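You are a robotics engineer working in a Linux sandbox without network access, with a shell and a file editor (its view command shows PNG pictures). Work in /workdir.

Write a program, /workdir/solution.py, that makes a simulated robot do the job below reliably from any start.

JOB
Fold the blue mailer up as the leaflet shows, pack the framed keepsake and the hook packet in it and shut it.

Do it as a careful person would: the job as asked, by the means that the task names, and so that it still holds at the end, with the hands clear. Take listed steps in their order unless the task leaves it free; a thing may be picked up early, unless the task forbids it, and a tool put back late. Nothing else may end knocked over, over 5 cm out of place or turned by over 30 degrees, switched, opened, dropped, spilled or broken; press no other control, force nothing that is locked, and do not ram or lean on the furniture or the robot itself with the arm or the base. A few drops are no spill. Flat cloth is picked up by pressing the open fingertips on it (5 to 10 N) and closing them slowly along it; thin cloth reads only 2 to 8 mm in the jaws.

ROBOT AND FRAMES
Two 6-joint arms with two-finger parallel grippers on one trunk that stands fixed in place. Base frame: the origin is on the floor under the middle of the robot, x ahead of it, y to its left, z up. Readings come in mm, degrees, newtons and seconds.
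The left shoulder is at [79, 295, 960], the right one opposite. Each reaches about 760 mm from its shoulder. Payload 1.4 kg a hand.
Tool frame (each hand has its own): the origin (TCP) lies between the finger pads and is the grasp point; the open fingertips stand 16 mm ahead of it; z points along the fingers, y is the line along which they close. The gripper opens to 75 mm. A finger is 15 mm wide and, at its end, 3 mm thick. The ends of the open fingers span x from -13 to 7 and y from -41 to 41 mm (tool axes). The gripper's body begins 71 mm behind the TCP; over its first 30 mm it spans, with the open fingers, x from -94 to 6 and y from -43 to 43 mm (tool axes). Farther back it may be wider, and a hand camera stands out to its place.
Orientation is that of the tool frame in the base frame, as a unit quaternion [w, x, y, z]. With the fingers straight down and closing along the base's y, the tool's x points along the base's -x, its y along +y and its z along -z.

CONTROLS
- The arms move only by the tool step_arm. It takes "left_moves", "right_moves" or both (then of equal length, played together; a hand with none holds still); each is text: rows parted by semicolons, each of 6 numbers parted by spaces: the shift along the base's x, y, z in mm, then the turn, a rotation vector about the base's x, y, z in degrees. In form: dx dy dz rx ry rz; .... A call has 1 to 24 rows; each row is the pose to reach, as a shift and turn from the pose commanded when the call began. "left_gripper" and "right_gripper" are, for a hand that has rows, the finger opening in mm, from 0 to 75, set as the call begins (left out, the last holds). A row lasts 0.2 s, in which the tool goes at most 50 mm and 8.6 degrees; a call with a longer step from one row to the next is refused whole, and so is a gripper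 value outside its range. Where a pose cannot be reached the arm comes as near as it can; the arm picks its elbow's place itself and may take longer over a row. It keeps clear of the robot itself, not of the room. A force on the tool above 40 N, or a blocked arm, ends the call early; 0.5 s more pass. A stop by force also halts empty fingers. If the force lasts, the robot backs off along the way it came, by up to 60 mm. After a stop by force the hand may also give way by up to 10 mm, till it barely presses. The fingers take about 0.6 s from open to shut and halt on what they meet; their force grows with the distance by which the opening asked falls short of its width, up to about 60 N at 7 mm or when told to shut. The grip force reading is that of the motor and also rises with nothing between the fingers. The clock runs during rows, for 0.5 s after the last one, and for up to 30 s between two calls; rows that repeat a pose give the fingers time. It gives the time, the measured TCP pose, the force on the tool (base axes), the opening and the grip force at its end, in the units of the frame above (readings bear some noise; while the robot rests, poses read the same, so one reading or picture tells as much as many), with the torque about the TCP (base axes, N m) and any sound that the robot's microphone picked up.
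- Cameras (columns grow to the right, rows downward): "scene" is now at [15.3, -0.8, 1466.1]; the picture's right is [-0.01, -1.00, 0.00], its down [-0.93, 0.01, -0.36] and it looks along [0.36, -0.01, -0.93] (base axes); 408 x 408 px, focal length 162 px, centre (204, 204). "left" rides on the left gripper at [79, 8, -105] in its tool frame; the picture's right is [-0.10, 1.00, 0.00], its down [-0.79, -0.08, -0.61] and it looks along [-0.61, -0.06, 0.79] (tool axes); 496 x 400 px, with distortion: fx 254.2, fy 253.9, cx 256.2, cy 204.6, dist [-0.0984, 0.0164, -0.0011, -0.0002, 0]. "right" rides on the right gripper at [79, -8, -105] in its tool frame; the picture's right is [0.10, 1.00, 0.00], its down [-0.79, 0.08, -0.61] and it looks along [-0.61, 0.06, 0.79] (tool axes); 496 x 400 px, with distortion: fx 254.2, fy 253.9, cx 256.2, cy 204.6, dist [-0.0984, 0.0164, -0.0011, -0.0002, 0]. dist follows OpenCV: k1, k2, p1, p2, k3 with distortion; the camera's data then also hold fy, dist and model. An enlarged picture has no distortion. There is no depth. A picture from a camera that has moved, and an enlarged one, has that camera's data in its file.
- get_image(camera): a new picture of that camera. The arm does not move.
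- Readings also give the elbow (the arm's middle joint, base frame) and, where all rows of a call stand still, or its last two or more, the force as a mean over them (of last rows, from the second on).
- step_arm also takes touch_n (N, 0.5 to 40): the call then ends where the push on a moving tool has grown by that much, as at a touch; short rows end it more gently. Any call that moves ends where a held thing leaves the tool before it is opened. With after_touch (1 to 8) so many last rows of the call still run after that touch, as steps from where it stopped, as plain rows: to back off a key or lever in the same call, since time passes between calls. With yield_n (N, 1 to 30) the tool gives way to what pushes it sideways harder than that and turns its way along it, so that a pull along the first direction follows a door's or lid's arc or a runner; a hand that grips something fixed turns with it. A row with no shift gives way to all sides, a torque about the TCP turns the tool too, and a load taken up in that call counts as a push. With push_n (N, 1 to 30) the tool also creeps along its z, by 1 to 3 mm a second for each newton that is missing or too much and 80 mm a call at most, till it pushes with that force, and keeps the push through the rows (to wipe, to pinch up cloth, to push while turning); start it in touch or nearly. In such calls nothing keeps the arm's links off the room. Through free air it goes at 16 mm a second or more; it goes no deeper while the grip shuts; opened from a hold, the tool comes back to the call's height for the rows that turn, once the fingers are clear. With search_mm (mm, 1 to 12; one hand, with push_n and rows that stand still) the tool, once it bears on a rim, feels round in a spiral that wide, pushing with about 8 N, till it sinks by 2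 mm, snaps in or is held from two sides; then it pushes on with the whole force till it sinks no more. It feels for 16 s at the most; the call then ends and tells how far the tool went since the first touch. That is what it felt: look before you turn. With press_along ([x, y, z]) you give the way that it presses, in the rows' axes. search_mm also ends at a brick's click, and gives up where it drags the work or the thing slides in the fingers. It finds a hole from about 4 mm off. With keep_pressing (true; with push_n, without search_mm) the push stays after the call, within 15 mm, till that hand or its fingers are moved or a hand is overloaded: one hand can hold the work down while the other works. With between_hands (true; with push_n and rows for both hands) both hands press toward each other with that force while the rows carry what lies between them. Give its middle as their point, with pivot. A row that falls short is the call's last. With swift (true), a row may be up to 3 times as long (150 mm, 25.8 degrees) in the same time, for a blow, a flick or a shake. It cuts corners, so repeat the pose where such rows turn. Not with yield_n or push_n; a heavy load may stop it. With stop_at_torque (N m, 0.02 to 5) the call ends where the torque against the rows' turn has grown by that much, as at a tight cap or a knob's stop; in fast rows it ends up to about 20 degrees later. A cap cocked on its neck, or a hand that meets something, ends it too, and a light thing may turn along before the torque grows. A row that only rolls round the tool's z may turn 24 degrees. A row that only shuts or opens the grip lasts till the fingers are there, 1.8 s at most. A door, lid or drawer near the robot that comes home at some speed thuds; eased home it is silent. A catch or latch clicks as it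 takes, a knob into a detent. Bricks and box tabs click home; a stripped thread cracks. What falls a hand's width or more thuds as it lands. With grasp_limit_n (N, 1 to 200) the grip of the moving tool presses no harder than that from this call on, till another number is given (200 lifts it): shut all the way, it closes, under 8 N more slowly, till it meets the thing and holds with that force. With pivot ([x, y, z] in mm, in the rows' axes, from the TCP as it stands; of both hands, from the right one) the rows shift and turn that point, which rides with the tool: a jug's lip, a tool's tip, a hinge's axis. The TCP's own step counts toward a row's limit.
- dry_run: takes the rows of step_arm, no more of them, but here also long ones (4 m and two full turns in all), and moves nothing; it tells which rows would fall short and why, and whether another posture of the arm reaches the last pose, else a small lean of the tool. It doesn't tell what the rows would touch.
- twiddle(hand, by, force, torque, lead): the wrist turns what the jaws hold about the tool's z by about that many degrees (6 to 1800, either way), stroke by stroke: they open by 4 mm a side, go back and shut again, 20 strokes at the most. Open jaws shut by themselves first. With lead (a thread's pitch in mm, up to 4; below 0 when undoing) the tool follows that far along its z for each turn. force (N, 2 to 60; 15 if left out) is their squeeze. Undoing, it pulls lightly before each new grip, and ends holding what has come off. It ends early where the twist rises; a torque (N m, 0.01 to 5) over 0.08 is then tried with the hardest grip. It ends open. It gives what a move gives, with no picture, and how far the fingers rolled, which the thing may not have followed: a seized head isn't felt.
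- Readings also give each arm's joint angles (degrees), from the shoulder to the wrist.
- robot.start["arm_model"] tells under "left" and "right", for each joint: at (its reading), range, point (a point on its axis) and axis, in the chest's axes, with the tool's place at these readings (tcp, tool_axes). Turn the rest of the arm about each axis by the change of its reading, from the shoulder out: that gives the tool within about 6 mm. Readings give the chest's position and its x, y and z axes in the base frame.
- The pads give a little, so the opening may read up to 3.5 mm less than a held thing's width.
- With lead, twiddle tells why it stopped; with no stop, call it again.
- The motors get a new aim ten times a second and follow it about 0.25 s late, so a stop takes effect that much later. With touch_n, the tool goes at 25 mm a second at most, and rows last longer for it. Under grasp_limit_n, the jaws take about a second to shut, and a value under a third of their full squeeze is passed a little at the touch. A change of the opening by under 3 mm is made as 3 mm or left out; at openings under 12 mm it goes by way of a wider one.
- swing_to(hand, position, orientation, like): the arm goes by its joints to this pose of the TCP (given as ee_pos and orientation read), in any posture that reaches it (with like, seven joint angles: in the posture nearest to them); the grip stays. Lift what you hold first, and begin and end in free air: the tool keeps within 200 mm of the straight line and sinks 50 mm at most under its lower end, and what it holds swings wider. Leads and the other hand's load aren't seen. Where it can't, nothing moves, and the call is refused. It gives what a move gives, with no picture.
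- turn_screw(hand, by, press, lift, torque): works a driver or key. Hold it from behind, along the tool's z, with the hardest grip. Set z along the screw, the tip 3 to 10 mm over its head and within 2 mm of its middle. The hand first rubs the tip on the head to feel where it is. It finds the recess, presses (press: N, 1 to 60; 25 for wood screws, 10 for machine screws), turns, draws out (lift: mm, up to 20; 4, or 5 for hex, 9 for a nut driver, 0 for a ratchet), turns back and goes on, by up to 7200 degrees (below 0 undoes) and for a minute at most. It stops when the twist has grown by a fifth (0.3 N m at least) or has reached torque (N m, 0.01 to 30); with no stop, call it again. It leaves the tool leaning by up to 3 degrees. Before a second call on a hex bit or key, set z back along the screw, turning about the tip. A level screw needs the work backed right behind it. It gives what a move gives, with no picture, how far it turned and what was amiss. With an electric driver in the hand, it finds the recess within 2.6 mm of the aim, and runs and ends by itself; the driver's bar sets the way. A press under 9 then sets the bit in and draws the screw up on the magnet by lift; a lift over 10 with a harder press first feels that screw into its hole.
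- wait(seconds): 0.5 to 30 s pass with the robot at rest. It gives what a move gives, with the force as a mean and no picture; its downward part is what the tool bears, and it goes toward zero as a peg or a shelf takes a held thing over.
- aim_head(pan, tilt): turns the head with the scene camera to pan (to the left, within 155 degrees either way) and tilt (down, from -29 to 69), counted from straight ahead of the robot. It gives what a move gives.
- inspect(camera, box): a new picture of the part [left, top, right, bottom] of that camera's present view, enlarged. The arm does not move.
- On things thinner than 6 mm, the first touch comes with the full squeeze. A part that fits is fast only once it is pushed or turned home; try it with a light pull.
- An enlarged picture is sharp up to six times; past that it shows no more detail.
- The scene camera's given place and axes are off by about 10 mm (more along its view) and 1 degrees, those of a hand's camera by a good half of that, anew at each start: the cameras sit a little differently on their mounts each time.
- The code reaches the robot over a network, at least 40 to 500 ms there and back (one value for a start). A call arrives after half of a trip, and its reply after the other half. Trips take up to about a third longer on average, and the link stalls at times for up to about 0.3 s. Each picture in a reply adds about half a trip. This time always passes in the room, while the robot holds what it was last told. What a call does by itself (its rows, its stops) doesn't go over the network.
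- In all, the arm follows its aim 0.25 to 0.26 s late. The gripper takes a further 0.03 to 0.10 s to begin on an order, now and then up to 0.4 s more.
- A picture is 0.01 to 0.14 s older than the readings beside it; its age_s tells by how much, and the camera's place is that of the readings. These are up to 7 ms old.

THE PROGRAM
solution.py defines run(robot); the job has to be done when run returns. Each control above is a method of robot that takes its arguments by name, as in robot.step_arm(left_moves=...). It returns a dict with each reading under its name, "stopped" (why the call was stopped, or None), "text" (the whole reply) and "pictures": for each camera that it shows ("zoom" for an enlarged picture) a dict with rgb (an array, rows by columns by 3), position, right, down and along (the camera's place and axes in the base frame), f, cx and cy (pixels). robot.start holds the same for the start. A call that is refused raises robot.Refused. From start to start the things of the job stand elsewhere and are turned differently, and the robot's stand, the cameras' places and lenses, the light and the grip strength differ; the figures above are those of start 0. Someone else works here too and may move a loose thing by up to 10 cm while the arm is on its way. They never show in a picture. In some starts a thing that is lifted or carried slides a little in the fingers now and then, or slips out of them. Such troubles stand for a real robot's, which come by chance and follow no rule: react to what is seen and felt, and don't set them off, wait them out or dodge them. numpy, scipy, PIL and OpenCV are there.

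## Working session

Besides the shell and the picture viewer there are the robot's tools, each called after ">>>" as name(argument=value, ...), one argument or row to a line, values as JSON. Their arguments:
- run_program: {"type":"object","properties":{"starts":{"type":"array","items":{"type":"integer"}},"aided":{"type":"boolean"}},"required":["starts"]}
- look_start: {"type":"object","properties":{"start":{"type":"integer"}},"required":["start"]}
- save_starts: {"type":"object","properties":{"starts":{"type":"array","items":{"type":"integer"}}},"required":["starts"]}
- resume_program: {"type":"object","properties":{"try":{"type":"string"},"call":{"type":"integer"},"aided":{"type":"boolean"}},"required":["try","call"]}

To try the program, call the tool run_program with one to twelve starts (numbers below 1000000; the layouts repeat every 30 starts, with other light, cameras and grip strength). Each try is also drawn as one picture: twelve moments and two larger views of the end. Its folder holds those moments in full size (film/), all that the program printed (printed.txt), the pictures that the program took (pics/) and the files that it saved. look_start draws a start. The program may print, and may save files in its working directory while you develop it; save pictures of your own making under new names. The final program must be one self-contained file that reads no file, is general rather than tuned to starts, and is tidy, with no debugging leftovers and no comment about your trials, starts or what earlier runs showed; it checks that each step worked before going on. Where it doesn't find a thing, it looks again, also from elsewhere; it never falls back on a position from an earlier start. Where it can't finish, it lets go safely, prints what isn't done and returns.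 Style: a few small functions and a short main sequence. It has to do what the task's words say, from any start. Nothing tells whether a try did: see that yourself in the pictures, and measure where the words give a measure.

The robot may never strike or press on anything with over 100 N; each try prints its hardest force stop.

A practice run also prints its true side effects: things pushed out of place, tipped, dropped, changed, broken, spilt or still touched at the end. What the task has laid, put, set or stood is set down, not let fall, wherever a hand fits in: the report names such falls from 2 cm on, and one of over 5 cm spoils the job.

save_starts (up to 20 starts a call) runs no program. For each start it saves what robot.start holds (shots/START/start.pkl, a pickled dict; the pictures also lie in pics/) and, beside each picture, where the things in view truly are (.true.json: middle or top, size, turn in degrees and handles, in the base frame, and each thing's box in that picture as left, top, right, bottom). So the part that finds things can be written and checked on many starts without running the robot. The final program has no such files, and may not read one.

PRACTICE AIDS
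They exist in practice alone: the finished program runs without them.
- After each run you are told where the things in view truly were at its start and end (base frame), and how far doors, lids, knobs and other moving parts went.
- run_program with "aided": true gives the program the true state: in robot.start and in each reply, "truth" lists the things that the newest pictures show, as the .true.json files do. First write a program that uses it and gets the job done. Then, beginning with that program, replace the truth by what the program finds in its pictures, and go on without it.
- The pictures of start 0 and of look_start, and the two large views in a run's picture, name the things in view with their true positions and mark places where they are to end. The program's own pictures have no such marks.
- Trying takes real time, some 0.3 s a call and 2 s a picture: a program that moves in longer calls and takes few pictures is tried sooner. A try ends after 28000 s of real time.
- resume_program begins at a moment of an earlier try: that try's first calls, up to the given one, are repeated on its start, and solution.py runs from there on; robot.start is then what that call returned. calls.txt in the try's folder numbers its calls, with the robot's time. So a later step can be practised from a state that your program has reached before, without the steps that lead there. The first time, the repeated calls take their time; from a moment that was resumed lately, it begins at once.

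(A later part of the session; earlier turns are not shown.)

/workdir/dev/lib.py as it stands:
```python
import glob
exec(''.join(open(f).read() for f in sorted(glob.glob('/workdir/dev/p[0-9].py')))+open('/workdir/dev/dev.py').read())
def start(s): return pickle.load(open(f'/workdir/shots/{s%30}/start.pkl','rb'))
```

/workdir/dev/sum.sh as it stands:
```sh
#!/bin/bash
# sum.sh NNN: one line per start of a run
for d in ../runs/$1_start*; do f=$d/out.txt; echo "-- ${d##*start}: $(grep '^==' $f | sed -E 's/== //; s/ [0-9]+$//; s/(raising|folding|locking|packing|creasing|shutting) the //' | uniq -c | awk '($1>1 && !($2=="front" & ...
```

>>> run_program(
  starts=[234,233,218,222,226,217,223,224,227,228,230,232],
  aided=true,
)

```text
start 234: the program ran to its end; ended at 1268 s after 621 calls; force stops 0; side effects: none; picture: runs/062_start234/film.png
truly, at the start (base frame, mm): blue mailer middle [342.0, 151.0, 741.0], turned -89.0 degrees; framed keepsake middle [283.0, -235.0, 754.0], turned 120.0 degrees; blue mailer inside top [346.0, 151.0, 743.0], turned -89.0 degrees; hook packet middle [377.0, -189.0, 754.0], turned 111.0 degrees; blue mailer front wall middle [250.0, 151.0, 741.0], turned to 0.0 degrees (shut 90.0, open 0.0); blue mailer right inner wall middle [343.0, -50.0, 741.0], turned to 0.0 degrees (shut 90.0, open 0.0); blue mailer right wall top middle [343.0, -16.0, 741.0], turned to 0.0 degrees (shut 90.0, open 0.0); goods board middle [323.0, -215.0, 743.0], turned 116.0 degrees; blue mailer back wall middle [434.0, 152.0, 741.0], turned to -0.0 degrees (shut 90.0, open 0.0); blue mailer right front ear middle [252.0, 23.0, 741.0], turned to -0.0 degrees (shut 90.0, open 0.0); blue mailer left front ear middle [250.0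, 278.0, 741.0], turned to -0.0 degrees (shut 90.0, open 0.0); blue mailer right outer wall middle [343.0, 17.0, 741.0], turned to 0.0 degrees (shut 90.0, open 0.0); blue mailer left outer wall middle [340.0, 285.0, 741.0], turned to 0.0 degrees (shut 90.0, open 0.0); blue mailer left wall top middle [340.0, 319.0, 741.0], turned to 0.0 degrees (shut 90.0, open 0.0); blue mailer right back ear middle [433.0, 25.0, 741.0], turned to 0.0 degrees (shut 90.0, open 0.0); blue mailer left back ear middle [431.0, 280.0, 741.0], turned to 0.0 degrees (shut 90.0, open 0.0)
truly, at the end (base frame, mm): blue mailer middle [402.0, 88.0, 741.0], turned -91.0 degrees; framed keepsake middle [242.0, -170.0, 754.0], turned 130.0 degrees; blue mailer inside top [406.0, 88.0, 743.0], turned -91.0 degrees; hook packet middle [372.0, -177.0, 754.0], turned 110.0 degrees; blue mailer left wall top middle [403.0, 188.0, 803.0], turned to 81.5 degrees (shut 90.0, open 0.0); blue mailer left lid wing middle [465.0, 202.0, 864.0], turned to 1.1 degrees (shut 90.0, open 0.0); blue mailer left front ear middle [369.0, 188.0, 771.0], turned to 89.5 degrees (shut 90.0, open 0.0); goods board middle [318.0, -202.0, 743.0], turned 115.0 degrees; blue mailer left outer wall middle [403.0, 191.0, 772.0], turned to 89.6 degrees (shut 90.0, open 0.0); blue mailer left inner wall middle [403.0, 184.0, 773.0], turned to 97.8 degrees (shut 90.0, open 0.0); blue mailer left back ear middle [438.0, 187.0, 771.0], turned to 89.5 degrees (shut 90.0, open 0.0); blue mailer front wall middle [340.0, 88.0, 772.0], turned to 89.3 degrees (shut 90.0, open 0.0); blue mailer tuck flap middle [465.0, 87.0, 949.0], turned to -0.0 degrees (shut 90.0, open 0.0); blue mailer lid middle [464.0, 87.0, 862.0], turned to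 0.5 degrees (shut 90.0, open 0.0)
truly, parts that move: blue mailer front wall turns from 90 (shut) to 0 (open) degrees: 0 at the start, 0 to 144.9 on the way, 89.3 at the end; blue mailer right inner wall turns from 90 (shut) to 0 (open) degrees: 0 at the start, 0 to 110.7 on the way, 99 at the end; blue mailer right wall top turns from 90 (shut) to 0 (open) degrees: 0 at the start, 0 to 98.1 on the way, 80.2 at the end; blue mailer back wall turns from 90 (shut) to 0 (open) degrees: -0 at the start, -0.3 to 143.5 on the way, 89.2 at the end; blue mailer right front ear turns from 90 (shut) to 0 (open) degrees: -0 at the start, -23.8 to 144.5 on the way, 89.5 at the end; blue mailer left front ear turns from 90 (shut) to 0 (open) degrees: -0 at the start, -23.8 to 147.5 on the way, 89.5 at the end; blue mailer right outer wall turns from 90 (shut) to 0 (open) degrees: 0 at the start, 0 to 90.4 on the way, 89.6 at the end; blue mailer left outer wall turns from 90 (shut) to 0 (open) degrees: 0 at the start, 0 to 90.4 on the way, 89.6 at the end

start 233: the program ran to its end; ended at 1306 s after 528 calls; force stops 0; side effects: none; picture: runs/062_start233/film.png
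truly, at the start (base frame, mm): blue mailer middle [456.0, 99.0, 741.0], turned -90.0 degrees; framed keepsake middle [574.0, -291.0, 754.0], turned -35.0 degrees; blue mailer inside top [460.0, 99.0, 743.0], turned -90.0 degrees; hook packet middle [509.0, -373.0, 754.0], turned -44.0 degrees; blue mailer left inner wall middle [455.0, 300.0, 741.0], turned to 0.0 degrees (shut 90.0, open 0.0); blue mailer left front ear middle [365.0, 226.0, 741.0], turned to 0.0 degrees (shut 90.0, open 0.0); blue mailer left wall top middle [455.0, 267.0, 741.0], turned to 0.0 degrees (shut 90.0, open 0.0); blue mailer left outer wall middle [455.0, 233.0, 741.0], turned to 0.0 degrees (shut 90.0, open 0.0); blue mailer left back ear middle [546.0, 227.0, 741.0], turned to 0.0 degrees (shut 90.0, open 0.0); blue mailer front wall middle [365.0, 98.0, 741.0], turned to 0.0 degrees (shut 90.0, open 0.0); goods board middle [546.0, -326.0, 743.0], turned -39.0 degrees
truly, at the end (base frame, mm): goods board middle [546.0, -326.0, 743.0], turned -39.0 degrees; blue mailer left wall top middle [436.0, 152.0, 803.0], turned to 80.9 degrees (shut 90.0, open 0.0); blue mailer left outer wall middle [436.0, 155.0, 772.0], turned to 89.6 degrees (shut 90.0, open 0.0); blue mailer left inner wall middle [436.0, 148.0, 774.0], turned to 98.3 degrees (shut 90.0, open 0.0); blue mailer left lid wing middle [436.0, 144.0, 778.0], turned to 89.0 degrees (shut 90.0, open 0.0)
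truly, parts that move: blue mailer left inner wall turns from 90 (shut) to 0 (open) degrees: 0 at the start, 0 to 109.3 on the way, 98.3 at the end; blue mailer left front ear turns from 90 (shut) to 0 (open) degrees: 0 at the start, -27.9 to 144.9 on the way, 89.5 at the end; blue mailer left wall top turns from 90 (shut) to 0 (open) degrees: 0 at the start, 0 to 99.7 on the way, 80.9 at the end; blue mailer left outer wall turns from 90 (shut) to 0 (open) degrees: 0 at the start, 0 to 90.4 on the way, 89.6 at the end; blue mailer left back ear turns from 90 (shut) to 0 (open) degrees: 0 at the start, -19.4 to 148.1 on the way, 89.6 at the end; blue mailer front wall turns from 90 (shut) to 0 (open) degrees: 0 at the start, 0 to 146.9 on the way, 89.4 at the end; blue mailer back wall turns from 90 (shut) to 0 (open) degrees: -0 at the start, -0.3 to 144.4 on the way, 90.7 at the end; blue mailer right front ear turns from 90 (shut) to 0 (open) degrees: 0 at the start, -27.9 to 143.6 on the way, 89.5 at the end

start 218: the program ran to its end; ended at 1692 s after 642 calls; force stops 0; side effects: none; picture: runs/062_start218/film.png
truly, at the start (base frame, mm): blue mailer middle [484.0, 198.0, 741.0], turned -81.0 degrees; framed keepsake middle [497.0, -134.0, 754.0], turned 94.0 degrees; blue mailer inside top [488.0, 199.0, 743.0], turned -81.0 degrees; hook packet middle [602.0, -134.0, 754.0], turned 85.0 degrees; blue mailer front wall middle [393.0, 183.0, 741.0], turned to 0.0 degrees (shut 90.0, open 0.0); blue mailer right front ear middle [415.0, 58.0, 741.0], turned to -0.0 degrees (shut 90.0, open 0.0); blue mailer left front ear middle [374.0, 309.0, 741.0], turned to -0.0 degrees (shut 90.0, open 0.0); blue mailer right outer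 wall middle [506.0, 66.0, 741.0], turned to 0.0 degrees (shut 90.0, open 0.0); blue mailer left outer wall middle [462.0, 330.0, 741.0], turned to 0.0 degrees (shut 90.0, open 0.0); blue mailer right wall top middle [511.0, 32.0, 741.0], turned to 0.0 degrees (shut 90.0, open 0.0); blue mailer left wall top middle [456.0, 364.0, 741.0], turned to 0.0 degrees (shut 90.0, open 0.0); blue mailer right inner wall middle [517.0, 0.0, 741.0], turned to 0.0 degrees (shut 90.0, open 0.0); blue mailer left inner wall middle [451.0, 397.0, 741.0], turned to 0.0 degrees (shut 90.0, open 0.0); blue mailer back wall middle [575.0, 213.0, 741.0], turned to -0.0 degrees (shut 90.0, open 0.0); blue mailer right back ear middle [594.0, 87.0, 741.0], turned to 0.0 degrees (shut 90.0, open 0.0); blue mailer left back ear middle [553.0, 339.0, 741.0], turned to 0.0 degrees (shut 90.0, open 0.0)
truly, at the end (base frame, mm): blue mailer middle [433.0, 88.0, 741.0], turned -92.0 degrees; blue mailer left wall top middle [437.0, 189.0, 803.0], turned to 80.7 degrees (shut 90.0, open 0.0); blue mailer left outer wall middle [437.0, 192.0, 772.0], turned to 89.6 degrees (shut 90.0, open 0.0); blue mailer left inner wall middle [437.0, 185.0, 774.0], turned to 98.6 degrees (shut 90.0, open 0.0); blue mailer left lid wing middle [437.0, 180.0, 778.0], turned to 90.9 degrees (shut 90.0, open 0.0); blue mailer front wall middle [371.0, 91.0, 772.0], turned to 89.7 degrees (shut 90.0, open 0.0); blue mailer tuck flap middle [374.0, 91.0, 771.0], turned to 88.1 degrees (shut 90.0, open 0.0)
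truly, parts that move: blue mailer front wall turns from 90 (shut) to 0 (open) degrees: 0 at the start, 0 to 146.8 on the way, 89.7 at the end; blue mailer right front ear turns from 90 (shut) to 0 (open) degrees: -0 at the start, -27.9 to 143.4 on the way, 89.5 at the end; blue mailer left front ear turns from 90 (shut) to 0 (open) degrees: -0 at the start, -27.9 to 146.3 on the way, 89.5 at the end; blue mailer right outer wall turns from 90 (shut) to 0 (open) degrees: 0 at the start, -0.1 to 90.4 on the way, 89.6 at the end; blue mailer left outer wall turns from 90 (shut) to 0 (open) degrees: 0 at the start, 0 to 90.4 on the way, 89.6 at the end; blue mailer right wall top turns from 90 (shut) to 0 (open) degrees: 0 at the start, 0 to 98.5 on the way, 94 at the end; blue mailer left wall top turns from 90 (shut) to 0 (open) degrees: 0 at the start, 0 to 99.4 on the way, 80.7 at the end; blue mailer right inner wall turns from 90 (shut) to 0 (open) degrees: 0 at the start, 0 to 110.4 on the way, 85.3 at the end

start 222: the program ran to its end; ended at 1544 s after 695 calls; force stops 1, the hardest at 58 N; side effects: none; picture: runs/062_start222/film.png
truly, at the start (base frame, mm): blue mailer middle [490.0, 264.0, 741.0], turned -101.0 degrees; framed keepsake middle [572.0, -207.0, 754.0], turned -129.0 degrees; blue mailer inside top [494.0, 263.0, 743.0], turned -101.0 degrees; hook packet middle [496.0, -135.0, 754.0], turned -138.0 degrees; blue mailer front wall middle [400.0, 280.0, 741.0], turned to 0.0 degrees (shut 90.0, open 0.0); blue mailer right front ear middle [377.0, 155.0, 741.0], turned to -0.0 degrees (shut 90.0, open 0.0); blue mailer right outer wall middle [465.0, 132.0, 741.0], turned to 0.0 degrees (shut 90.0, open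 0.0); blue mailer left front ear middle [424.0, 405.0, 741.0], turned to -0.0 degrees (shut 90.0, open 0.0); blue mailer right wall top middle [459.0, 99.0, 741.0], turned to 0.0 degrees (shut 90.0, open 0.0); blue mailer right inner wall middle [453.0, 66.0, 741.0], turned to 0.0 degrees (shut 90.0, open 0.0); blue mailer left outer wall middle [514.0, 395.0, 741.0], turned to 0.0 degrees (shut 90.0, open 0.0); blue mailer back wall middle [580.0, 247.0, 741.0], turned to -0.0 degrees (shut 90.0, open 0.0); blue mailer right back ear middle [556.0, 122.0, 741.0], turned to 0.0 degrees (shut 90.0, open 0.0); blue mailer left wall top middle [521.0, 429.0, 741.0], turned to 0.0 degrees (shut 90.0, open 0.0); blue mailer left inner wall middle [527.0, 461.0, 741.0], turned to 0.0 degrees (shut 90.0, open 0.0); blue mailer left back ear middle [602.0, 372.0, 741.0], turned to 0.0 degrees (shut 90.0, open 0.0)
truly, at the end (base frame, mm): blue mailer middle [431.0, 80.0, 741.0], turned -89.0 degrees; blue mailer left wall top middle [429.0, 180.0, 803.0], turned to 80.6 degrees (shut 90.0, open 0.0); blue mailer left outer wall middle [429.0, 183.0, 772.0], turned to 89.6 degrees (shut 90.0, open 0.0); blue mailer left inner wall middle [429.0, 176.0, 774.0], turned to 98.6 degrees (shut 90.0, open 0.0); blue mailer left lid wing middle [429.0, 170.0, 778.0], turned to 94.8 degrees (shut 90.0, open 0.0); blue mailer front wall middle [369.0, 78.0, 772.0], turned to 89.4 degrees (shut 90.0, open 0.0); blue mailer tuck flap middle [372.0, 78.0, 771.0], turned to 88.2 degrees (shut 90.0, open 0.0); goods board middle [540.0, -176.0, 743.0], turned -134.0 degrees
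truly, parts that move: blue mailer front wall turns from 90 (shut) to 0 (open) degrees: 0 at the start, 0 to 141.9 on the way, 89.4 at the end; blue mailer right front ear turns from 90 (shut) to 0 (open) degrees: -0 at the start, -14.8 to 141.7 on the way, 89.5 at the end; blue mailer right outer wall turns from 90 (shut) to 0 (open) degrees: 0 at the start, -0.2 to 90.4 on the way, 89.6 at the end; blue mailer left front ear turns from 90 (shut) to 0 (open) degrees: -0 at the start, -14.8 to 148.1 on the way, 89.5 at the end; blue mailer right wall top turns from 90 (shut) to 0 (open) degrees: 0 at the start, 0 to 96.2 on the way, 80.9 at the end; blue mailer right inner wall turns from 90 (shut) to 0 (open) degrees: 0 at the start, 0 to 108 on the way, 98.4 at the end; blue mailer left outer wall turns from 90 (shut) to 0 (open) degrees: 0 at the start, 0 to 90.4 on the way, 89.6 at the end; blue mailer back wall turns from 90 (shut) to 0 (open) degrees: -0 at the start, -2.3 to 143.9 on the way, 90.7 at the end

start 226: the program ran to its end; ended at 1479 s after 593 calls; force stops 0; side effects: none; picture: runs/062_start226/film.png
truly, at the start (base frame, mm): blue mailer middle [424.0, 219.0, 741.0], turned -85.0 degrees; framed keepsake middle [601.0, -134.0, 754.0], turned 19.0 degrees; blue mailer inside top [428.0, 220.0, 743.0], turned -85.0 degrees; hook packet middle [629.0, -235.0, 754.0], turned 10.0 degrees; blue mailer front wall middle [333.0, 212.0, 741.0], turned to 0.0 degrees (shut 90.0, open 0.0); blue mailer right front ear middle [344.0, 85.0, 741.0], turned to -0.0 degrees (shut 90.0, open 0.0); blue mailer right outer wall middle [435.0, 86.0, 741.0], turned to 0.0 degrees (shut 90.0, open 0.0); blue mailer left front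 ear middle [324.0, 339.0, 741.0], turned to -0.0 degrees (shut 90.0, open 0.0); blue mailer right wall top middle [437.0, 52.0, 741.0], turned to 0.0 degrees (shut 90.0, open 0.0); blue mailer right inner wall middle [440.0, 19.0, 741.0], turned to 0.0 degrees (shut 90.0, open 0.0); blue mailer left outer wall middle [413.0, 353.0, 741.0], turned to 0.0 degrees (shut 90.0, open 0.0); blue mailer back wall middle [516.0, 227.0, 741.0], turned to -0.0 degrees (shut 90.0, open 0.0); blue mailer right back ear middle [525.0, 100.0, 741.0], turned to 0.0 degrees (shut 90.0, open 0.0); blue mailer left wall top middle [411.0, 387.0, 741.0], turned to 0.0 degrees (shut 90.0, open 0.0); blue mailer left inner wall middle [408.0, 420.0, 741.0], turned to 0.0 degrees (shut 90.0, open 0.0); blue mailer left back ear middle [504.0, 354.0, 741.0], turned to 0.0 degrees (shut 90.0, open 0.0)
truly, at the end (base frame, mm): blue mailer left wall top middle [410.0, 158.0, 803.0], turned to 80.3 degrees (shut 90.0, open 0.0); blue mailer left outer wall middle [410.0, 161.0, 772.0], turned to 89.6 degrees (shut 90.0, open 0.0); blue mailer left inner wall middle [410.0, 154.0, 774.0], turned to 98.9 degrees (shut 90.0, open 0.0); blue mailer left lid wing middle [410.0, 147.0, 778.0], turned to 95.6 degrees (shut 90.0, open 0.0)
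truly, parts that move: blue mailer front wall turns from 90 (shut) to 0 (open) degrees: 0 at the start, 0 to 145.4 on the way, 89.4 at the end; blue mailer right front ear turns from 90 (shut) to 0 (open) degrees: -0 at the start, -25.1 to 144 on the way, 89.5 at the end; blue mailer right outer wall turns from 90 (shut) to 0 (open) degrees: 0 at the start, 0 to 90.5 on the way, 89.6 at the end; blue mailer left front ear turns from 90 (shut) to 0 (open) degrees: -0 at the start, -25.1 to 146.1 on the way, 89.5 at the end; blue mailer right wall top turns from 90 (shut) to 0 (open) degrees: 0 at the start, 0 to 98.6 on the way, 81.6 at the end; blue mailer right inner wall turns from 90 (shut) to 0 (open) degrees: 0 at the start, 0 to 112.4 on the way, 97.7 at the end; blue mailer left outer wall turns from 90 (shut) to 0 (open) degrees: 0 at the start, 0 to 90.4 on the way, 89.6 at the end; blue mailer back wall turns from 90 (shut) to 0 (open) degrees: -0 at the start, -0 to 144.1 on the way, 90.7 at the end

start 217: the program ran to its end; ended at 1316 s after 578 calls; force stops 0; side effects: none; picture: runs/062_start217/film.png
truly, at the start (base frame, mm): blue mailer middle [384.0, 87.0, 741.0], turned -97.0 degrees; framed keepsake middle [438.0, -250.0, 754.0], turned 37.0 degrees; blue mailer inside top [388.0, 87.0, 743.0], turned -97.0 degrees; hook packet middle [495.0, -339.0, 754.0], turned 28.0 degrees; blue mailer front wall middle [293.0, 98.0, 741.0], turned to 0.0 degrees (shut 90.0, open 0.0); blue mailer right front ear middle [278.0, -28.0, 741.0], turned to -0.0 degrees (shut 90.0, open 0.0); blue mailer left front ear middle [309.0, 225.0, 741.0], turned to -0.0 degrees (shut 90.0, open 0.0); blue mailer right outer wall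 middle [367.0, -46.0, 741.0], turned to 0.0 degrees (shut 90.0, open 0.0); blue mailer back wall middle [475.0, 76.0, 741.0], turned to -0.0 degrees (shut 90.0, open 0.0); blue mailer left outer wall middle [400.0, 220.0, 741.0], turned to 0.0 degrees (shut 90.0, open 0.0); blue mailer right wall top middle [363.0, -79.0, 741.0], turned to 0.0 degrees (shut 90.0, open 0.0); blue mailer left wall top middle [404.0, 254.0, 741.0], turned to 0.0 degrees (shut 90.0, open 0.0); blue mailer right back ear middle [458.0, -50.0, 741.0], turned to 0.0 degrees (shut 90.0, open 0.0); blue mailer right inner wall middle [359.0, -112.0, 741.0], turned to 0.0 degrees (shut 90.0, open 0.0); blue mailer left back ear middle [489.0, 203.0, 741.0], turned to 0.0 degrees (shut 90.0, open 0.0); blue mailer left inner wall middle [408.0, 287.0, 741.0], turned to 0.0 degrees (shut 90.0, open 0.0)
truly, at the end (base frame, mm): goods board middle [463.0, -288.0, 743.0], turned 33.0 degrees; blue mailer left wall top middle [392.0, 160.0, 803.0], turned to 80.6 degrees (shut 90.0, open 0.0); blue mailer left outer wall middle [392.0, 163.0, 772.0], turned to 89.6 degrees (shut 90.0, open 0.0); blue mailer left inner wall middle [392.0, 156.0, 774.0], turned to 98.6 degrees (shut 90.0, open 0.0); blue mailer left lid wing middle [393.0, 149.0, 778.0], turned to 95.0 degrees (shut 90.0, open 0.0)
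truly, parts that move: blue mailer front wall turns from 90 (shut) to 0 (open) degrees: 0 at the start, 0 to 146.9 on the way, 89.4 at the end; blue mailer right front ear turns from 90 (shut) to 0 (open) degrees: -0 at the start, -27.9 to 143 on the way, 89.5 at the end; blue mailer left front ear turns from 90 (shut) to 0 (open) degrees: -0 at the start, -27.9 to 147.6 on the way, 89.5 at the end; blue mailer right outer wall turns from 90 (shut) to 0 (open) degrees: 0 at the start, 0 to 90.4 on the way, 89.6 at the end; blue mailer back wall turns from 90 (shut) to 0 (open) degrees: -0 at the start, -0.8 to 144.3 on the way, 90.7 at the end; blue mailer left outer wall turns from 90 (shut) to 0 (open) degrees: 0 at the start, 0 to 90.4 on the way, 89.6 at the end; blue mailer right wall top turns from 90 (shut) to 0 (open) degrees: 0 at the start, 0 to 98.7 on the way, 80.8 at the end; blue mailer left wall top turns from 90 (shut) to 0 (open) degrees: 0 at the start, 0 to 99.4 on the way, 80.6 at the end

start 223: the program ran to its end; ended at 1198 s after 524 calls; force stops 0; side effects: none; picture: runs/062_start223/film.png
truly, at the start (base frame, mm): blue mailer middle [402.0, 137.0, 741.0], turned -71.0 degrees; framed keepsake middle [451.0, -352.0, 754.0], turned -137.0 degrees; blue mailer inside top [406.0, 138.0, 743.0], turned -71.0 degrees; hook packet middle [385.0, -270.0, 754.0], turned -146.0 degrees; blue mailer front wall middle [316.0, 107.0, 741.0], turned to 0.0 degrees (shut 90.0, open 0.0); blue mailer right front ear middle [358.0, -13.0, 741.0], turned to -0.0 degrees (shut 90.0, open 0.0); blue mailer left front ear middle [275.0, 228.0, 741.0], turned to -0.0 degrees (shut 90.0, open 0.0); blue mailer right outer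 wall middle [446.0, 10.0, 741.0], turned to 0.0 degrees (shut 90.0, open 0.0); blue mailer left outer wall middle [359.0, 264.0, 741.0], turned to 0.0 degrees (shut 90.0, open 0.0); blue mailer back wall middle [490.0, 167.0, 741.0], turned to -0.0 degrees (shut 90.0, open 0.0); blue mailer right wall top middle [457.0, -22.0, 741.0], turned to 0.0 degrees (shut 90.0, open 0.0); blue mailer left wall top middle [347.0, 296.0, 741.0], turned to 0.0 degrees (shut 90.0, open 0.0); blue mailer right inner wall middle [468.0, -53.0, 741.0], turned to 0.0 degrees (shut 90.0, open 0.0); blue mailer right back ear middle [530.0, 46.0, 741.0], turned to 0.0 degrees (shut 90.0, open 0.0); blue mailer left inner wall middle [337.0, 327.0, 741.0], turned to 0.0 degrees (shut 90.0, open 0.0); blue mailer left back ear middle [446.0, 287.0, 741.0], turned to 0.0 degrees (shut 90.0, open 0.0)
truly, at the end (base frame, mm): goods board middle [422.0, -317.0, 743.0], turned -141.0 degrees; blue mailer left wall top middle [398.0, 159.0, 803.0], turned to 80.4 degrees (shut 90.0, open 0.0); blue mailer left outer wall middle [398.0, 162.0, 772.0], turned to 89.6 degrees (shut 90.0, open 0.0); blue mailer left inner wall middle [398.0, 155.0, 774.0], turned to 98.8 degrees (shut 90.0, open 0.0); blue mailer left lid wing middle [399.0, 149.0, 778.0], turned to 94.3 degrees (shut 90.0, open 0.0)
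truly, parts that move: blue mailer front wall turns from 90 (shut) to 0 (open) degrees: 0 at the start, 0 to 146.1 on the way, 89.4 at the end; blue mailer right front ear turns from 90 (shut) to 0 (open) degrees: -0 at the start, -27 to 144.1 on the way, 89.5 at the end; blue mailer left front ear turns from 90 (shut) to 0 (open) degrees: -0 at the start, -27 to 146.9 on the way, 89.5 at the end; blue mailer right outer wall turns from 90 (shut) to 0 (open) degrees: 0 at the start, 0 to 90.5 on the way, 89.6 at the end; blue mailer left outer wall turns from 90 (shut) to 0 (open) degrees: 0 at the start, 0 to 90.4 on the way, 89.6 at the end; blue mailer back wall turns from 90 (shut) to 0 (open) degrees: -0 at the start, -0 to 144.6 on the way, 90.7 at the end; blue mailer right wall top turns from 90 (shut) to 0 (open) degrees: 0 at the start, 0 to 98.8 on the way, 81.4 at the end; blue mailer left wall top turns from 90 (shut) to 0 (open) degrees: 0 at the start, 0 to 99.5 on the way, 80.4 at the end

start 224: the program ran to its end; ended at 1408 s after 611 calls; force stops 0; side effects: none; picture: runs/062_start224/film.png
truly, at the start (base frame, mm): blue mailer middle [458.0, 122.0, 741.0], turned -127.0 degrees; framed keepsake middle [475.0, -233.0, 754.0], turned 18.0 degrees; blue mailer inside top [462.0, 120.0, 743.0], turned -127.0 degrees; hook packet middle [500.0, -334.0, 754.0], turned 9.0 degrees; blue mailer left front ear middle [463.0, 278.0, 741.0], turned to -0.0 degrees (shut 90.0, open 0.0); blue mailer left inner wall middle [580.0, 282.0, 741.0], turned to 0.0 degrees (shut 90.0, open 0.0); blue mailer front wall middle [385.0, 178.0, 741.0], turned to 0.0 degrees (shut 90.0, open 0.0); blue mailer left wall top middle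 [560.0, 256.0, 741.0], turned to 0.0 degrees (shut 90.0, open 0.0); blue mailer left outer wall middle [539.0, 229.0, 741.0], turned to 0.0 degrees (shut 90.0, open 0.0); goods board middle [486.0, -276.0, 743.0], turned 14.0 degrees
truly, at the end (base frame, mm): goods board middle [486.0, -276.0, 743.0], turned 14.0 degrees; blue mailer left wall top middle [395.0, 164.0, 803.0], turned to 80.2 degrees (shut 90.0, open 0.0); blue mailer left outer wall middle [395.0, 167.0, 772.0], turned to 89.6 degrees (shut 90.0, open 0.0); blue mailer left inner wall middle [395.0, 160.0, 774.0], turned to 99.0 degrees (shut 90.0, open 0.0); blue mailer left lid wing middle [395.0, 153.0, 778.0], turned to 95.3 degrees (shut 90.0, open 0.0)
truly, parts that move: blue mailer left front ear turns from 90 (shut) to 0 (open) degrees: -0 at the start, -27.9 to 148.6 on the way, 89.5 at the end; blue mailer left inner wall turns from 90 (shut) to 0 (open) degrees: 0 at the start, 0 to 110.2 on the way, 99 at the end; blue mailer front wall turns from 90 (shut) to 0 (open) degrees: 0 at the start, 0 to 146.7 on the way, 89.4 at the end; blue mailer left wall top turns from 90 (shut) to 0 (open) degrees: 0 at the start, 0 to 99.4 on the way, 80.2 at the end; blue mailer left outer wall turns from 90 (shut) to 0 (open) degrees: 0 at the start, 0 to 90.4 on the way, 89.6 at the end; blue mailer left back ear turns from 90 (shut) to 0 (open) degrees: 0 at the start, -18.5 to 149.3 on the way, 89.6 at the end; blue mailer right front ear turns from 90 (shut) to 0 (open) degrees: -0 at the start, -27.9 to 143.9 on the way, 89.5 at the end; blue mailer back wall turns from 90 (shut) to 0 (open) degrees: -0 at the start, -0.6 to 144.1 on the way, 90.7 at the end

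start 227: the program ran to its end; ended at 1222 s after 537 calls; force stops 0; side effects: none; picture: runs/062_start227/film.png
truly, at the start (base frame, mm): blue mailer middle [428.0, 74.0, 741.0], turned -120.0 degrees; framed keepsake middle [484.0, -241.0, 754.0], turned 23.0 degrees; blue mailer inside top [432.0, 72.0, 743.0], turned -120.0 degrees; hook packet middle [518.0, -340.0, 754.0], turned 14.0 degrees; blue mailer left front ear middle [413.0, 230.0, 741.0], turned to -0.0 degrees (shut 90.0, open 0.0); blue mailer left inner wall middle [529.0, 248.0, 741.0], turned to 0.0 degrees (shut 90.0, open 0.0); blue mailer left wall top middle [512.0, 220.0, 741.0], turned to 0.0 degrees (shut 90.0, open 0.0); blue mailer left outer wall middle [495.0, 190.0, 741.0], turned to 0.0 degrees (shut 90.0, open 0.0); goods board middle [499.0, -283.0, 743.0], turned 19.0 degrees; blue mailer front wall middle [349.0, 120.0, 741.0], turned to 0.0 degrees (shut 90.0, open 0.0)
truly, at the end (base frame, mm): blue mailer middle [416.0, 71.0, 741.0], turned -88.0 degrees; goods board middle [499.0, -283.0, 743.0], turned 19.0 degrees; blue mailer left wall top middle [412.0, 171.0, 803.0], turned to 80.2 degrees (shut 90.0, open 0.0); blue mailer left outer wall middle [412.0, 174.0, 772.0], turned to 89.6 degrees (shut 90.0, open 0.0); blue mailer left inner wall middle [412.0, 167.0, 774.0], turned to 99.0 degrees (shut 90.0, open 0.0); blue mailer left lid wing middle [413.0, 161.0, 778.0], turned to 94.8 degrees (shut 90.0, open 0.0)
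truly, parts that move: blue mailer left front ear turns from 90 (shut) to 0 (open) degrees: -0 at the start, -25.1 to 145.2 on the way, 89.5 at the end; blue mailer left inner wall turns from 90 (shut) to 0 (open) degrees: 0 at the start, 0 to 108 on the way, 99 at the end; blue mailer left wall top turns from 90 (shut) to 0 (open) degrees: 0 at the start, 0 to 99.4 on the way, 80.2 at the end; blue mailer left outer wall turns from 90 (shut) to 0 (open) degrees: 0 at the start, 0 to 90.4 on the way, 89.6 at the end; blue mailer front wall turns from 90 (shut) to 0 (open) degrees: 0 at the start, 0 to 145.4 on the way, 89.4 at the end; blue mailer right inner wall turns from 90 (shut) to 0 (open) degrees: 0 at the start, 0 to 110.8 on the way, 98.6 at the end; blue mailer left back ear turns from 90 (shut) to 0 (open) degrees: 0 at the start, -18.2 to 149 on the way, 89.6 at the end; blue mailer back wall turns from 90 (shut) to 0 (open) degrees: -0 at the start, -0.4 to 144 on the way, 90.7 at the end

start 228: the program ran to its end; ended at 1354 s after 610 calls; force stops 0; side effects: none; picture: runs/062_start228/film.png
truly, at the start (base frame, mm): blue mailer middle [458.0, 157.0, 741.0], turned -68.0 degrees; framed keepsake middle [487.0, -176.0, 754.0], turned 114.0 degrees; blue mailer inside top [462.0, 158.0, 743.0], turned -68.0 degrees; hook packet middle [586.0, -139.0, 754.0], turned 105.0 degrees; blue mailer left inner wall middle [382.0, 343.0, 741.0], turned to 0.0 degrees (shut 90.0, open 0.0); blue mailer left wall top middle [394.0, 312.0, 741.0], turned to 0.0 degrees (shut 90.0, open 0.0); blue mailer left front ear middle [326.0, 240.0, 741.0], turned to -0.0 degrees (shut 90.0, open 0.0); blue mailer left outer wall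 middle [407.0, 281.0, 741.0], turned to 0.0 degrees (shut 90.0, open 0.0); blue mailer left back ear middle [494.0, 309.0, 741.0], turned to 0.0 degrees (shut 90.0, open 0.0); blue mailer left lid wing middle [584.0, 332.0, 741.0], turned to 0.0 degrees (shut 90.0, open 0.0)
truly, at the end (base frame, mm): blue mailer left wall top middle [407.0, 163.0, 803.0], turned to 80.7 degrees (shut 90.0, open 0.0); blue mailer left outer wall middle [407.0, 166.0, 772.0], turned to 89.6 degrees (shut 90.0, open 0.0); blue mailer left inner wall middle [406.0, 159.0, 774.0], turned to 98.5 degrees (shut 90.0, open 0.0); blue mailer left lid wing middle [407.0, 153.0, 778.0], turned to 93.9 degrees (shut 90.0, open 0.0)
truly, parts that move: blue mailer left inner wall turns from 90 (shut) to 0 (open) degrees: 0 at the start, 0 to 108.3 on the way, 98.5 at the end; blue mailer left wall top turns from 90 (shut) to 0 (open) degrees: 0 at the start, 0 to 99.2 on the way, 80.7 at the end; blue mailer left front ear turns from 90 (shut) to 0 (open) degrees: -0 at the start, -27.9 to 148.1 on the way, 89.5 at the end; blue mailer left outer wall turns from 90 (shut) to 0 (open) degrees: 0 at the start, 0 to 90.4 on the way, 89.6 at the end; blue mailer left back ear turns from 90 (shut) to 0 (open) degrees: 0 at the start, -6.6 to 142 on the way, 89.6 at the end; blue mailer left lid wing turns from 90 (shut) to 0 (open) degrees: 0 at the start, 0 to 157.2 on the way, 93.9 at the end; blue mailer front wall turns from 90 (shut) to 0 (open) degrees: 0 at the start, 0 to 146.7 on the way, 89.4 at the end; blue mailer back wall turns from 90 (shut) to 0 (open) degrees: -0 at the start, -0 to 143.8 on the way, 90.7 at the end

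start 230: the program ran to its end; ended at 1465 s after 643 calls; force stops 0; side effects: none; picture: runs/062_start230/film.png
truly, at the start (base frame, mm): blue mailer middle [367.0, 147.0, 741.0], turned -87.0 degrees; framed keepsake middle [489.0, -318.0, 754.0], turned 166.0 degrees; blue mailer inside top [371.0, 147.0, 743.0], turned -87.0 degrees; hook packet middle [523.0, -218.0, 754.0], turned 157.0 degrees; blue mailer front wall middle [275.0, 142.0, 741.0], turned to 0.0 degrees (shut 90.0, open 0.0); blue mailer left front ear middle [269.0, 269.0, 741.0], turned to -0.0 degrees (shut 90.0, open 0.0); blue mailer right front ear middle [283.0, 15.0, 741.0], turned to -0.0 degrees (shut 90.0, open 0.0); blue mailer left outer wall middle [359.0, 281.0, 741.0], turned to 0.0 degrees (shut 90.0, open 0.0); blue mailer right outer wall middle [374.0, 13.0, 741.0], turned to 0.0 degrees (shut 90.0, open 0.0); blue mailer back wall middle [459.0, 152.0, 741.0], turned to -0.0 degrees (shut 90.0, open 0.0); blue mailer left wall top middle [357.0, 315.0, 741.0], turned to 0.0 degrees (shut 90.0, open 0.0); blue mailer right wall top middle [376.0, -20.0, 741.0], turned to 0.0 degrees (shut 90.0, open 0.0); blue mailer left back ear middle [450.0, 279.0, 741.0], turned to 0.0 degrees (shut 90.0, open 0.0); blue mailer left inner wall middle [356.0, 348.0, 741.0], turned to 0.0 degrees (shut 90.0, open 0.0); blue mailer right back ear middle [465.0, 25.0, 741.0], turned to 0.0 degrees (shut 90.0, open 0.0); blue mailer right inner wall middle [378.0, -54.0, 741.0], turned to 0.0 degrees (shut 90.0, open 0.0)
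truly, at the end (base frame, mm): goods board middle [504.0, -275.0, 743.0], turned 162.0 degrees; blue mailer left wall top middle [405.0, 151.0, 803.0], turned to 80.3 degrees (shut 90.0, open 0.0); blue mailer left outer wall middle [406.0, 154.0, 772.0], turned to 89.6 degrees (shut 90.0, open 0.0); blue mailer left inner wall middle [405.0, 147.0, 774.0], turned to 99.0 degrees (shut 90.0, open 0.0); blue mailer left lid wing middle [406.0, 142.0, 778.0], turned to 91.2 degrees (shut 90.0, open 0.0)
truly, parts that move: blue mailer front wall turns from 90 (shut) to 0 (open) degrees: 0 at the start, 0 to 143.3 on the way, 89.4 at the end; blue mailer left front ear turns from 90 (shut) to 0 (open) degrees: -0 at the start, -19.3 to 143 on the way, 89.5 at the end; blue mailer right front ear turns from 90 (shut) to 0 (open) degrees: -0 at the start, -19.3 to 140.3 on the way, 89.5 at the end; blue mailer left outer wall turns from 90 (shut) to 0 (open) degrees: 0 at the start, 0 to 90.4 on the way, 89.6 at the end; blue mailer right outer wall turns from 90 (shut) to 0 (open) degrees: 0 at the start, 0 to 90.4 on the way, 89.6 at the end; blue mailer back wall turns from 90 (shut) to 0 (open) degrees: -0 at the start, -0.2 to 144.3 on the way, 90.7 at the end; blue mailer left wall top turns from 90 (shut) to 0 (open) degrees: 0 at the start, 0 to 99.7 on the way, 80.3 at the end; blue mailer right wall top turns from 90 (shut) to 0 (open) degrees: 0 at the start, 0 to 98.3 on the way, 80.5 at the end

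start 232: the program ran to its end; ended at 1496 s after 581 calls; force stops 0; side effects: none; picture: runs/062_start232/film.png
truly, at the start (base frame, mm): blue mailer middle [414.0, 246.0, 741.0], turned -110.0 degrees; framed keepsake middle [422.0, -157.0, 754.0], turned 128.0 degrees; blue mailer inside top [418.0, 245.0, 743.0], turned -110.0 degrees; hook packet middle [510.0, -99.0, 754.0], turned 119.0 degrees; blue mailer front wall middle [328.0, 277.0, 741.0], turned to 0.0 degrees (shut 90.0, open 0.0); blue mailer right front ear middle [286.0, 157.0, 741.0], turned to -0.0 degrees (shut 90.0, open 0.0); blue mailer right outer wall middle [369.0, 120.0, 741.0], turned to 0.0 degrees (shut 90.0, open 0.0); blue mailer left front ear middle [372.0, 396.0, 741.0], turned to -0.0 degrees (shut 90.0, open 0.0); blue mailer right wall top middle [357.0, 88.0, 741.0], turned to 0.0 degrees (shut 90.0, open 0.0); blue mailer left outer wall middle [460.0, 372.0, 741.0], turned to 0.0 degrees (shut 90.0, open 0.0); blue mailer back wall middle [501.0, 215.0, 741.0], turned to -0.0 degrees (shut 90.0, open 0.0); blue mailer right inner wall middle [346.0, 57.0, 741.0], turned to 0.0 degrees (shut 90.0, open 0.0); blue mailer right back ear middle [456.0, 95.0, 741.0], turned to 0.0 degrees (shut 90.0, open 0.0); blue mailer left wall top middle [471.0, 404.0, 741.0], turned to 0.0 degrees (shut 90.0, open 0.0); blue mailer left back ear middle [543.0, 335.0, 741.0], turned to 0.0 degrees (shut 90.0, open 0.0); blue mailer left inner wall middle [483.0, 435.0, 741.0], turned to 0.0 degrees (shut 90.0, open 0.0)
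truly, at the end (base frame, mm): blue mailer middle [403.0, 102.0, 741.0], turned -91.0 degrees; blue mailer left wall top middle [406.0, 202.0, 803.0], turned to 80.9 degrees (shut 90.0, open 0.0); blue mailer left outer wall middle [406.0, 205.0, 772.0], turned to 89.6 degrees (shut 90.0, open 0.0); blue mailer left inner wall middle [406.0, 198.0, 774.0], turned to 98.3 degrees (shut 90.0, open 0.0); blue mailer left lid wing middle [406.0, 192.0, 778.0], turned to 93.9 degrees (shut 90.0, open 0.0); blue mailer front wall middle [342.0, 103.0, 772.0], turned to 89.4 degrees (shut 90.0, open 0.0); blue mailer tuck flap middle [345.0, 103.0, 771.0], turned to 88.2 degrees (shut 90.0, open 0.0); blue mailer lid middle [404.0, 102.0, 800.0], turned to 91.3 degrees (shut 90.0, open 0.0)
truly, parts that move: blue mailer front wall turns from 90 (shut) to 0 (open) degrees: 0 at the start, 0 to 143.1 on the way, 89.4 at the end; blue mailer right front ear turns from 90 (shut) to 0 (open) degrees: -0 at the start, -18.9 to 142.8 on the way, 89.5 at the end; blue mailer right outer wall turns from 90 (shut) to 0 (open) degrees: 0 at the start, 0 to 90.4 on the way, 89.6 at the end; blue mailer left front ear turns from 90 (shut) to 0 (open) degrees: -0 at the start, -18.9 to 147.8 on the way, 89.5 at the end; blue mailer right wall top turns from 90 (shut) to 0 (open) degrees: 0 at the start, 0 to 98.1 on the way, 82.5 at the end; blue mailer left outer wall turns from 90 (shut) to 0 (open) degrees: 0 at the start, 0 to 90.4 on the way, 89.6 at the end; blue mailer back wall turns from 90 (shut) to 0 (open) degrees: -0 at the start, -0.5 to 143.5 on the way, 90.7 at the end; blue mailer right inner wall turns from 90 (shut) to 0 (open) degrees: 0 at the start, 0 to 110.2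 on the way, 96.7 at the end
```

```bash
cd /workdir/dev; ./sum.sh 062; python3 tools/pr.py '062*' | sed -E 's/ +/ /g; s/\[ /[/g; s/e\[.*\] //'
```

```text
-- 217:  3 front wall;  left hand was held up;  L=91
-- 218:  3 back wall; 2 lid;  right hand did not get hold of the card;  L=89
-- 222:  3 front wall; 2 right wing in;    L=92
-- 223:    L=93
-- 224:    L=92
-- 226:    L=93
-- 227:    L=92
-- 228:    L=92
-- 230:  2 left wall;    L=92
-- 232:  3 front wall;    L=92
-- 233:    L=89
-- 234:  3 front wall; 9 goods;  framed keepsake is no longer where it was;framed keepsake is no longer where it was;framed keepsake is no longer where it was;framed keepsake is no longer where it was;framed keepsake is no longer where it was;framed keepsake is no longer where it was;framed keepsake is no longer where it was;framed keepsake is no longer where it was;framed keepsake is no longer where it was;The job is not done; it failed at: packing the goods; 
217 73 y 90 68/0 40/16 -> 16
218 83 y217 71/0 58/43 56/47 -> 23
222 150 y202 66/1 35/10 -> 11
222 169 y202 61/12 55/53 53/55! -> 21
223 82 y 93 66/0 58/41 57/52 -> 26
224 160 y109 68/0 61/45 57/51 -> 25
226 148 y134 68/0 57/41 57/53 -> 27
227 84 y 98 70/1 60/44 56/50 -> 25
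228 157 y160 69/0 60/45 57/54 -> 27
230 149 y 97 67/0 59/42 56/53 -> 26
232 83 y218 66/0 57/38 0/13 -> 13
232 100 y218 62/13 55/54 55/66 -> 35
233 83 y 93 72/0 59/42 56/48 -> 24
234 149 y189 66/0 55/13 0/13 -> 13
234 166 y189 65/13 55/55 55/64 -> 34
```

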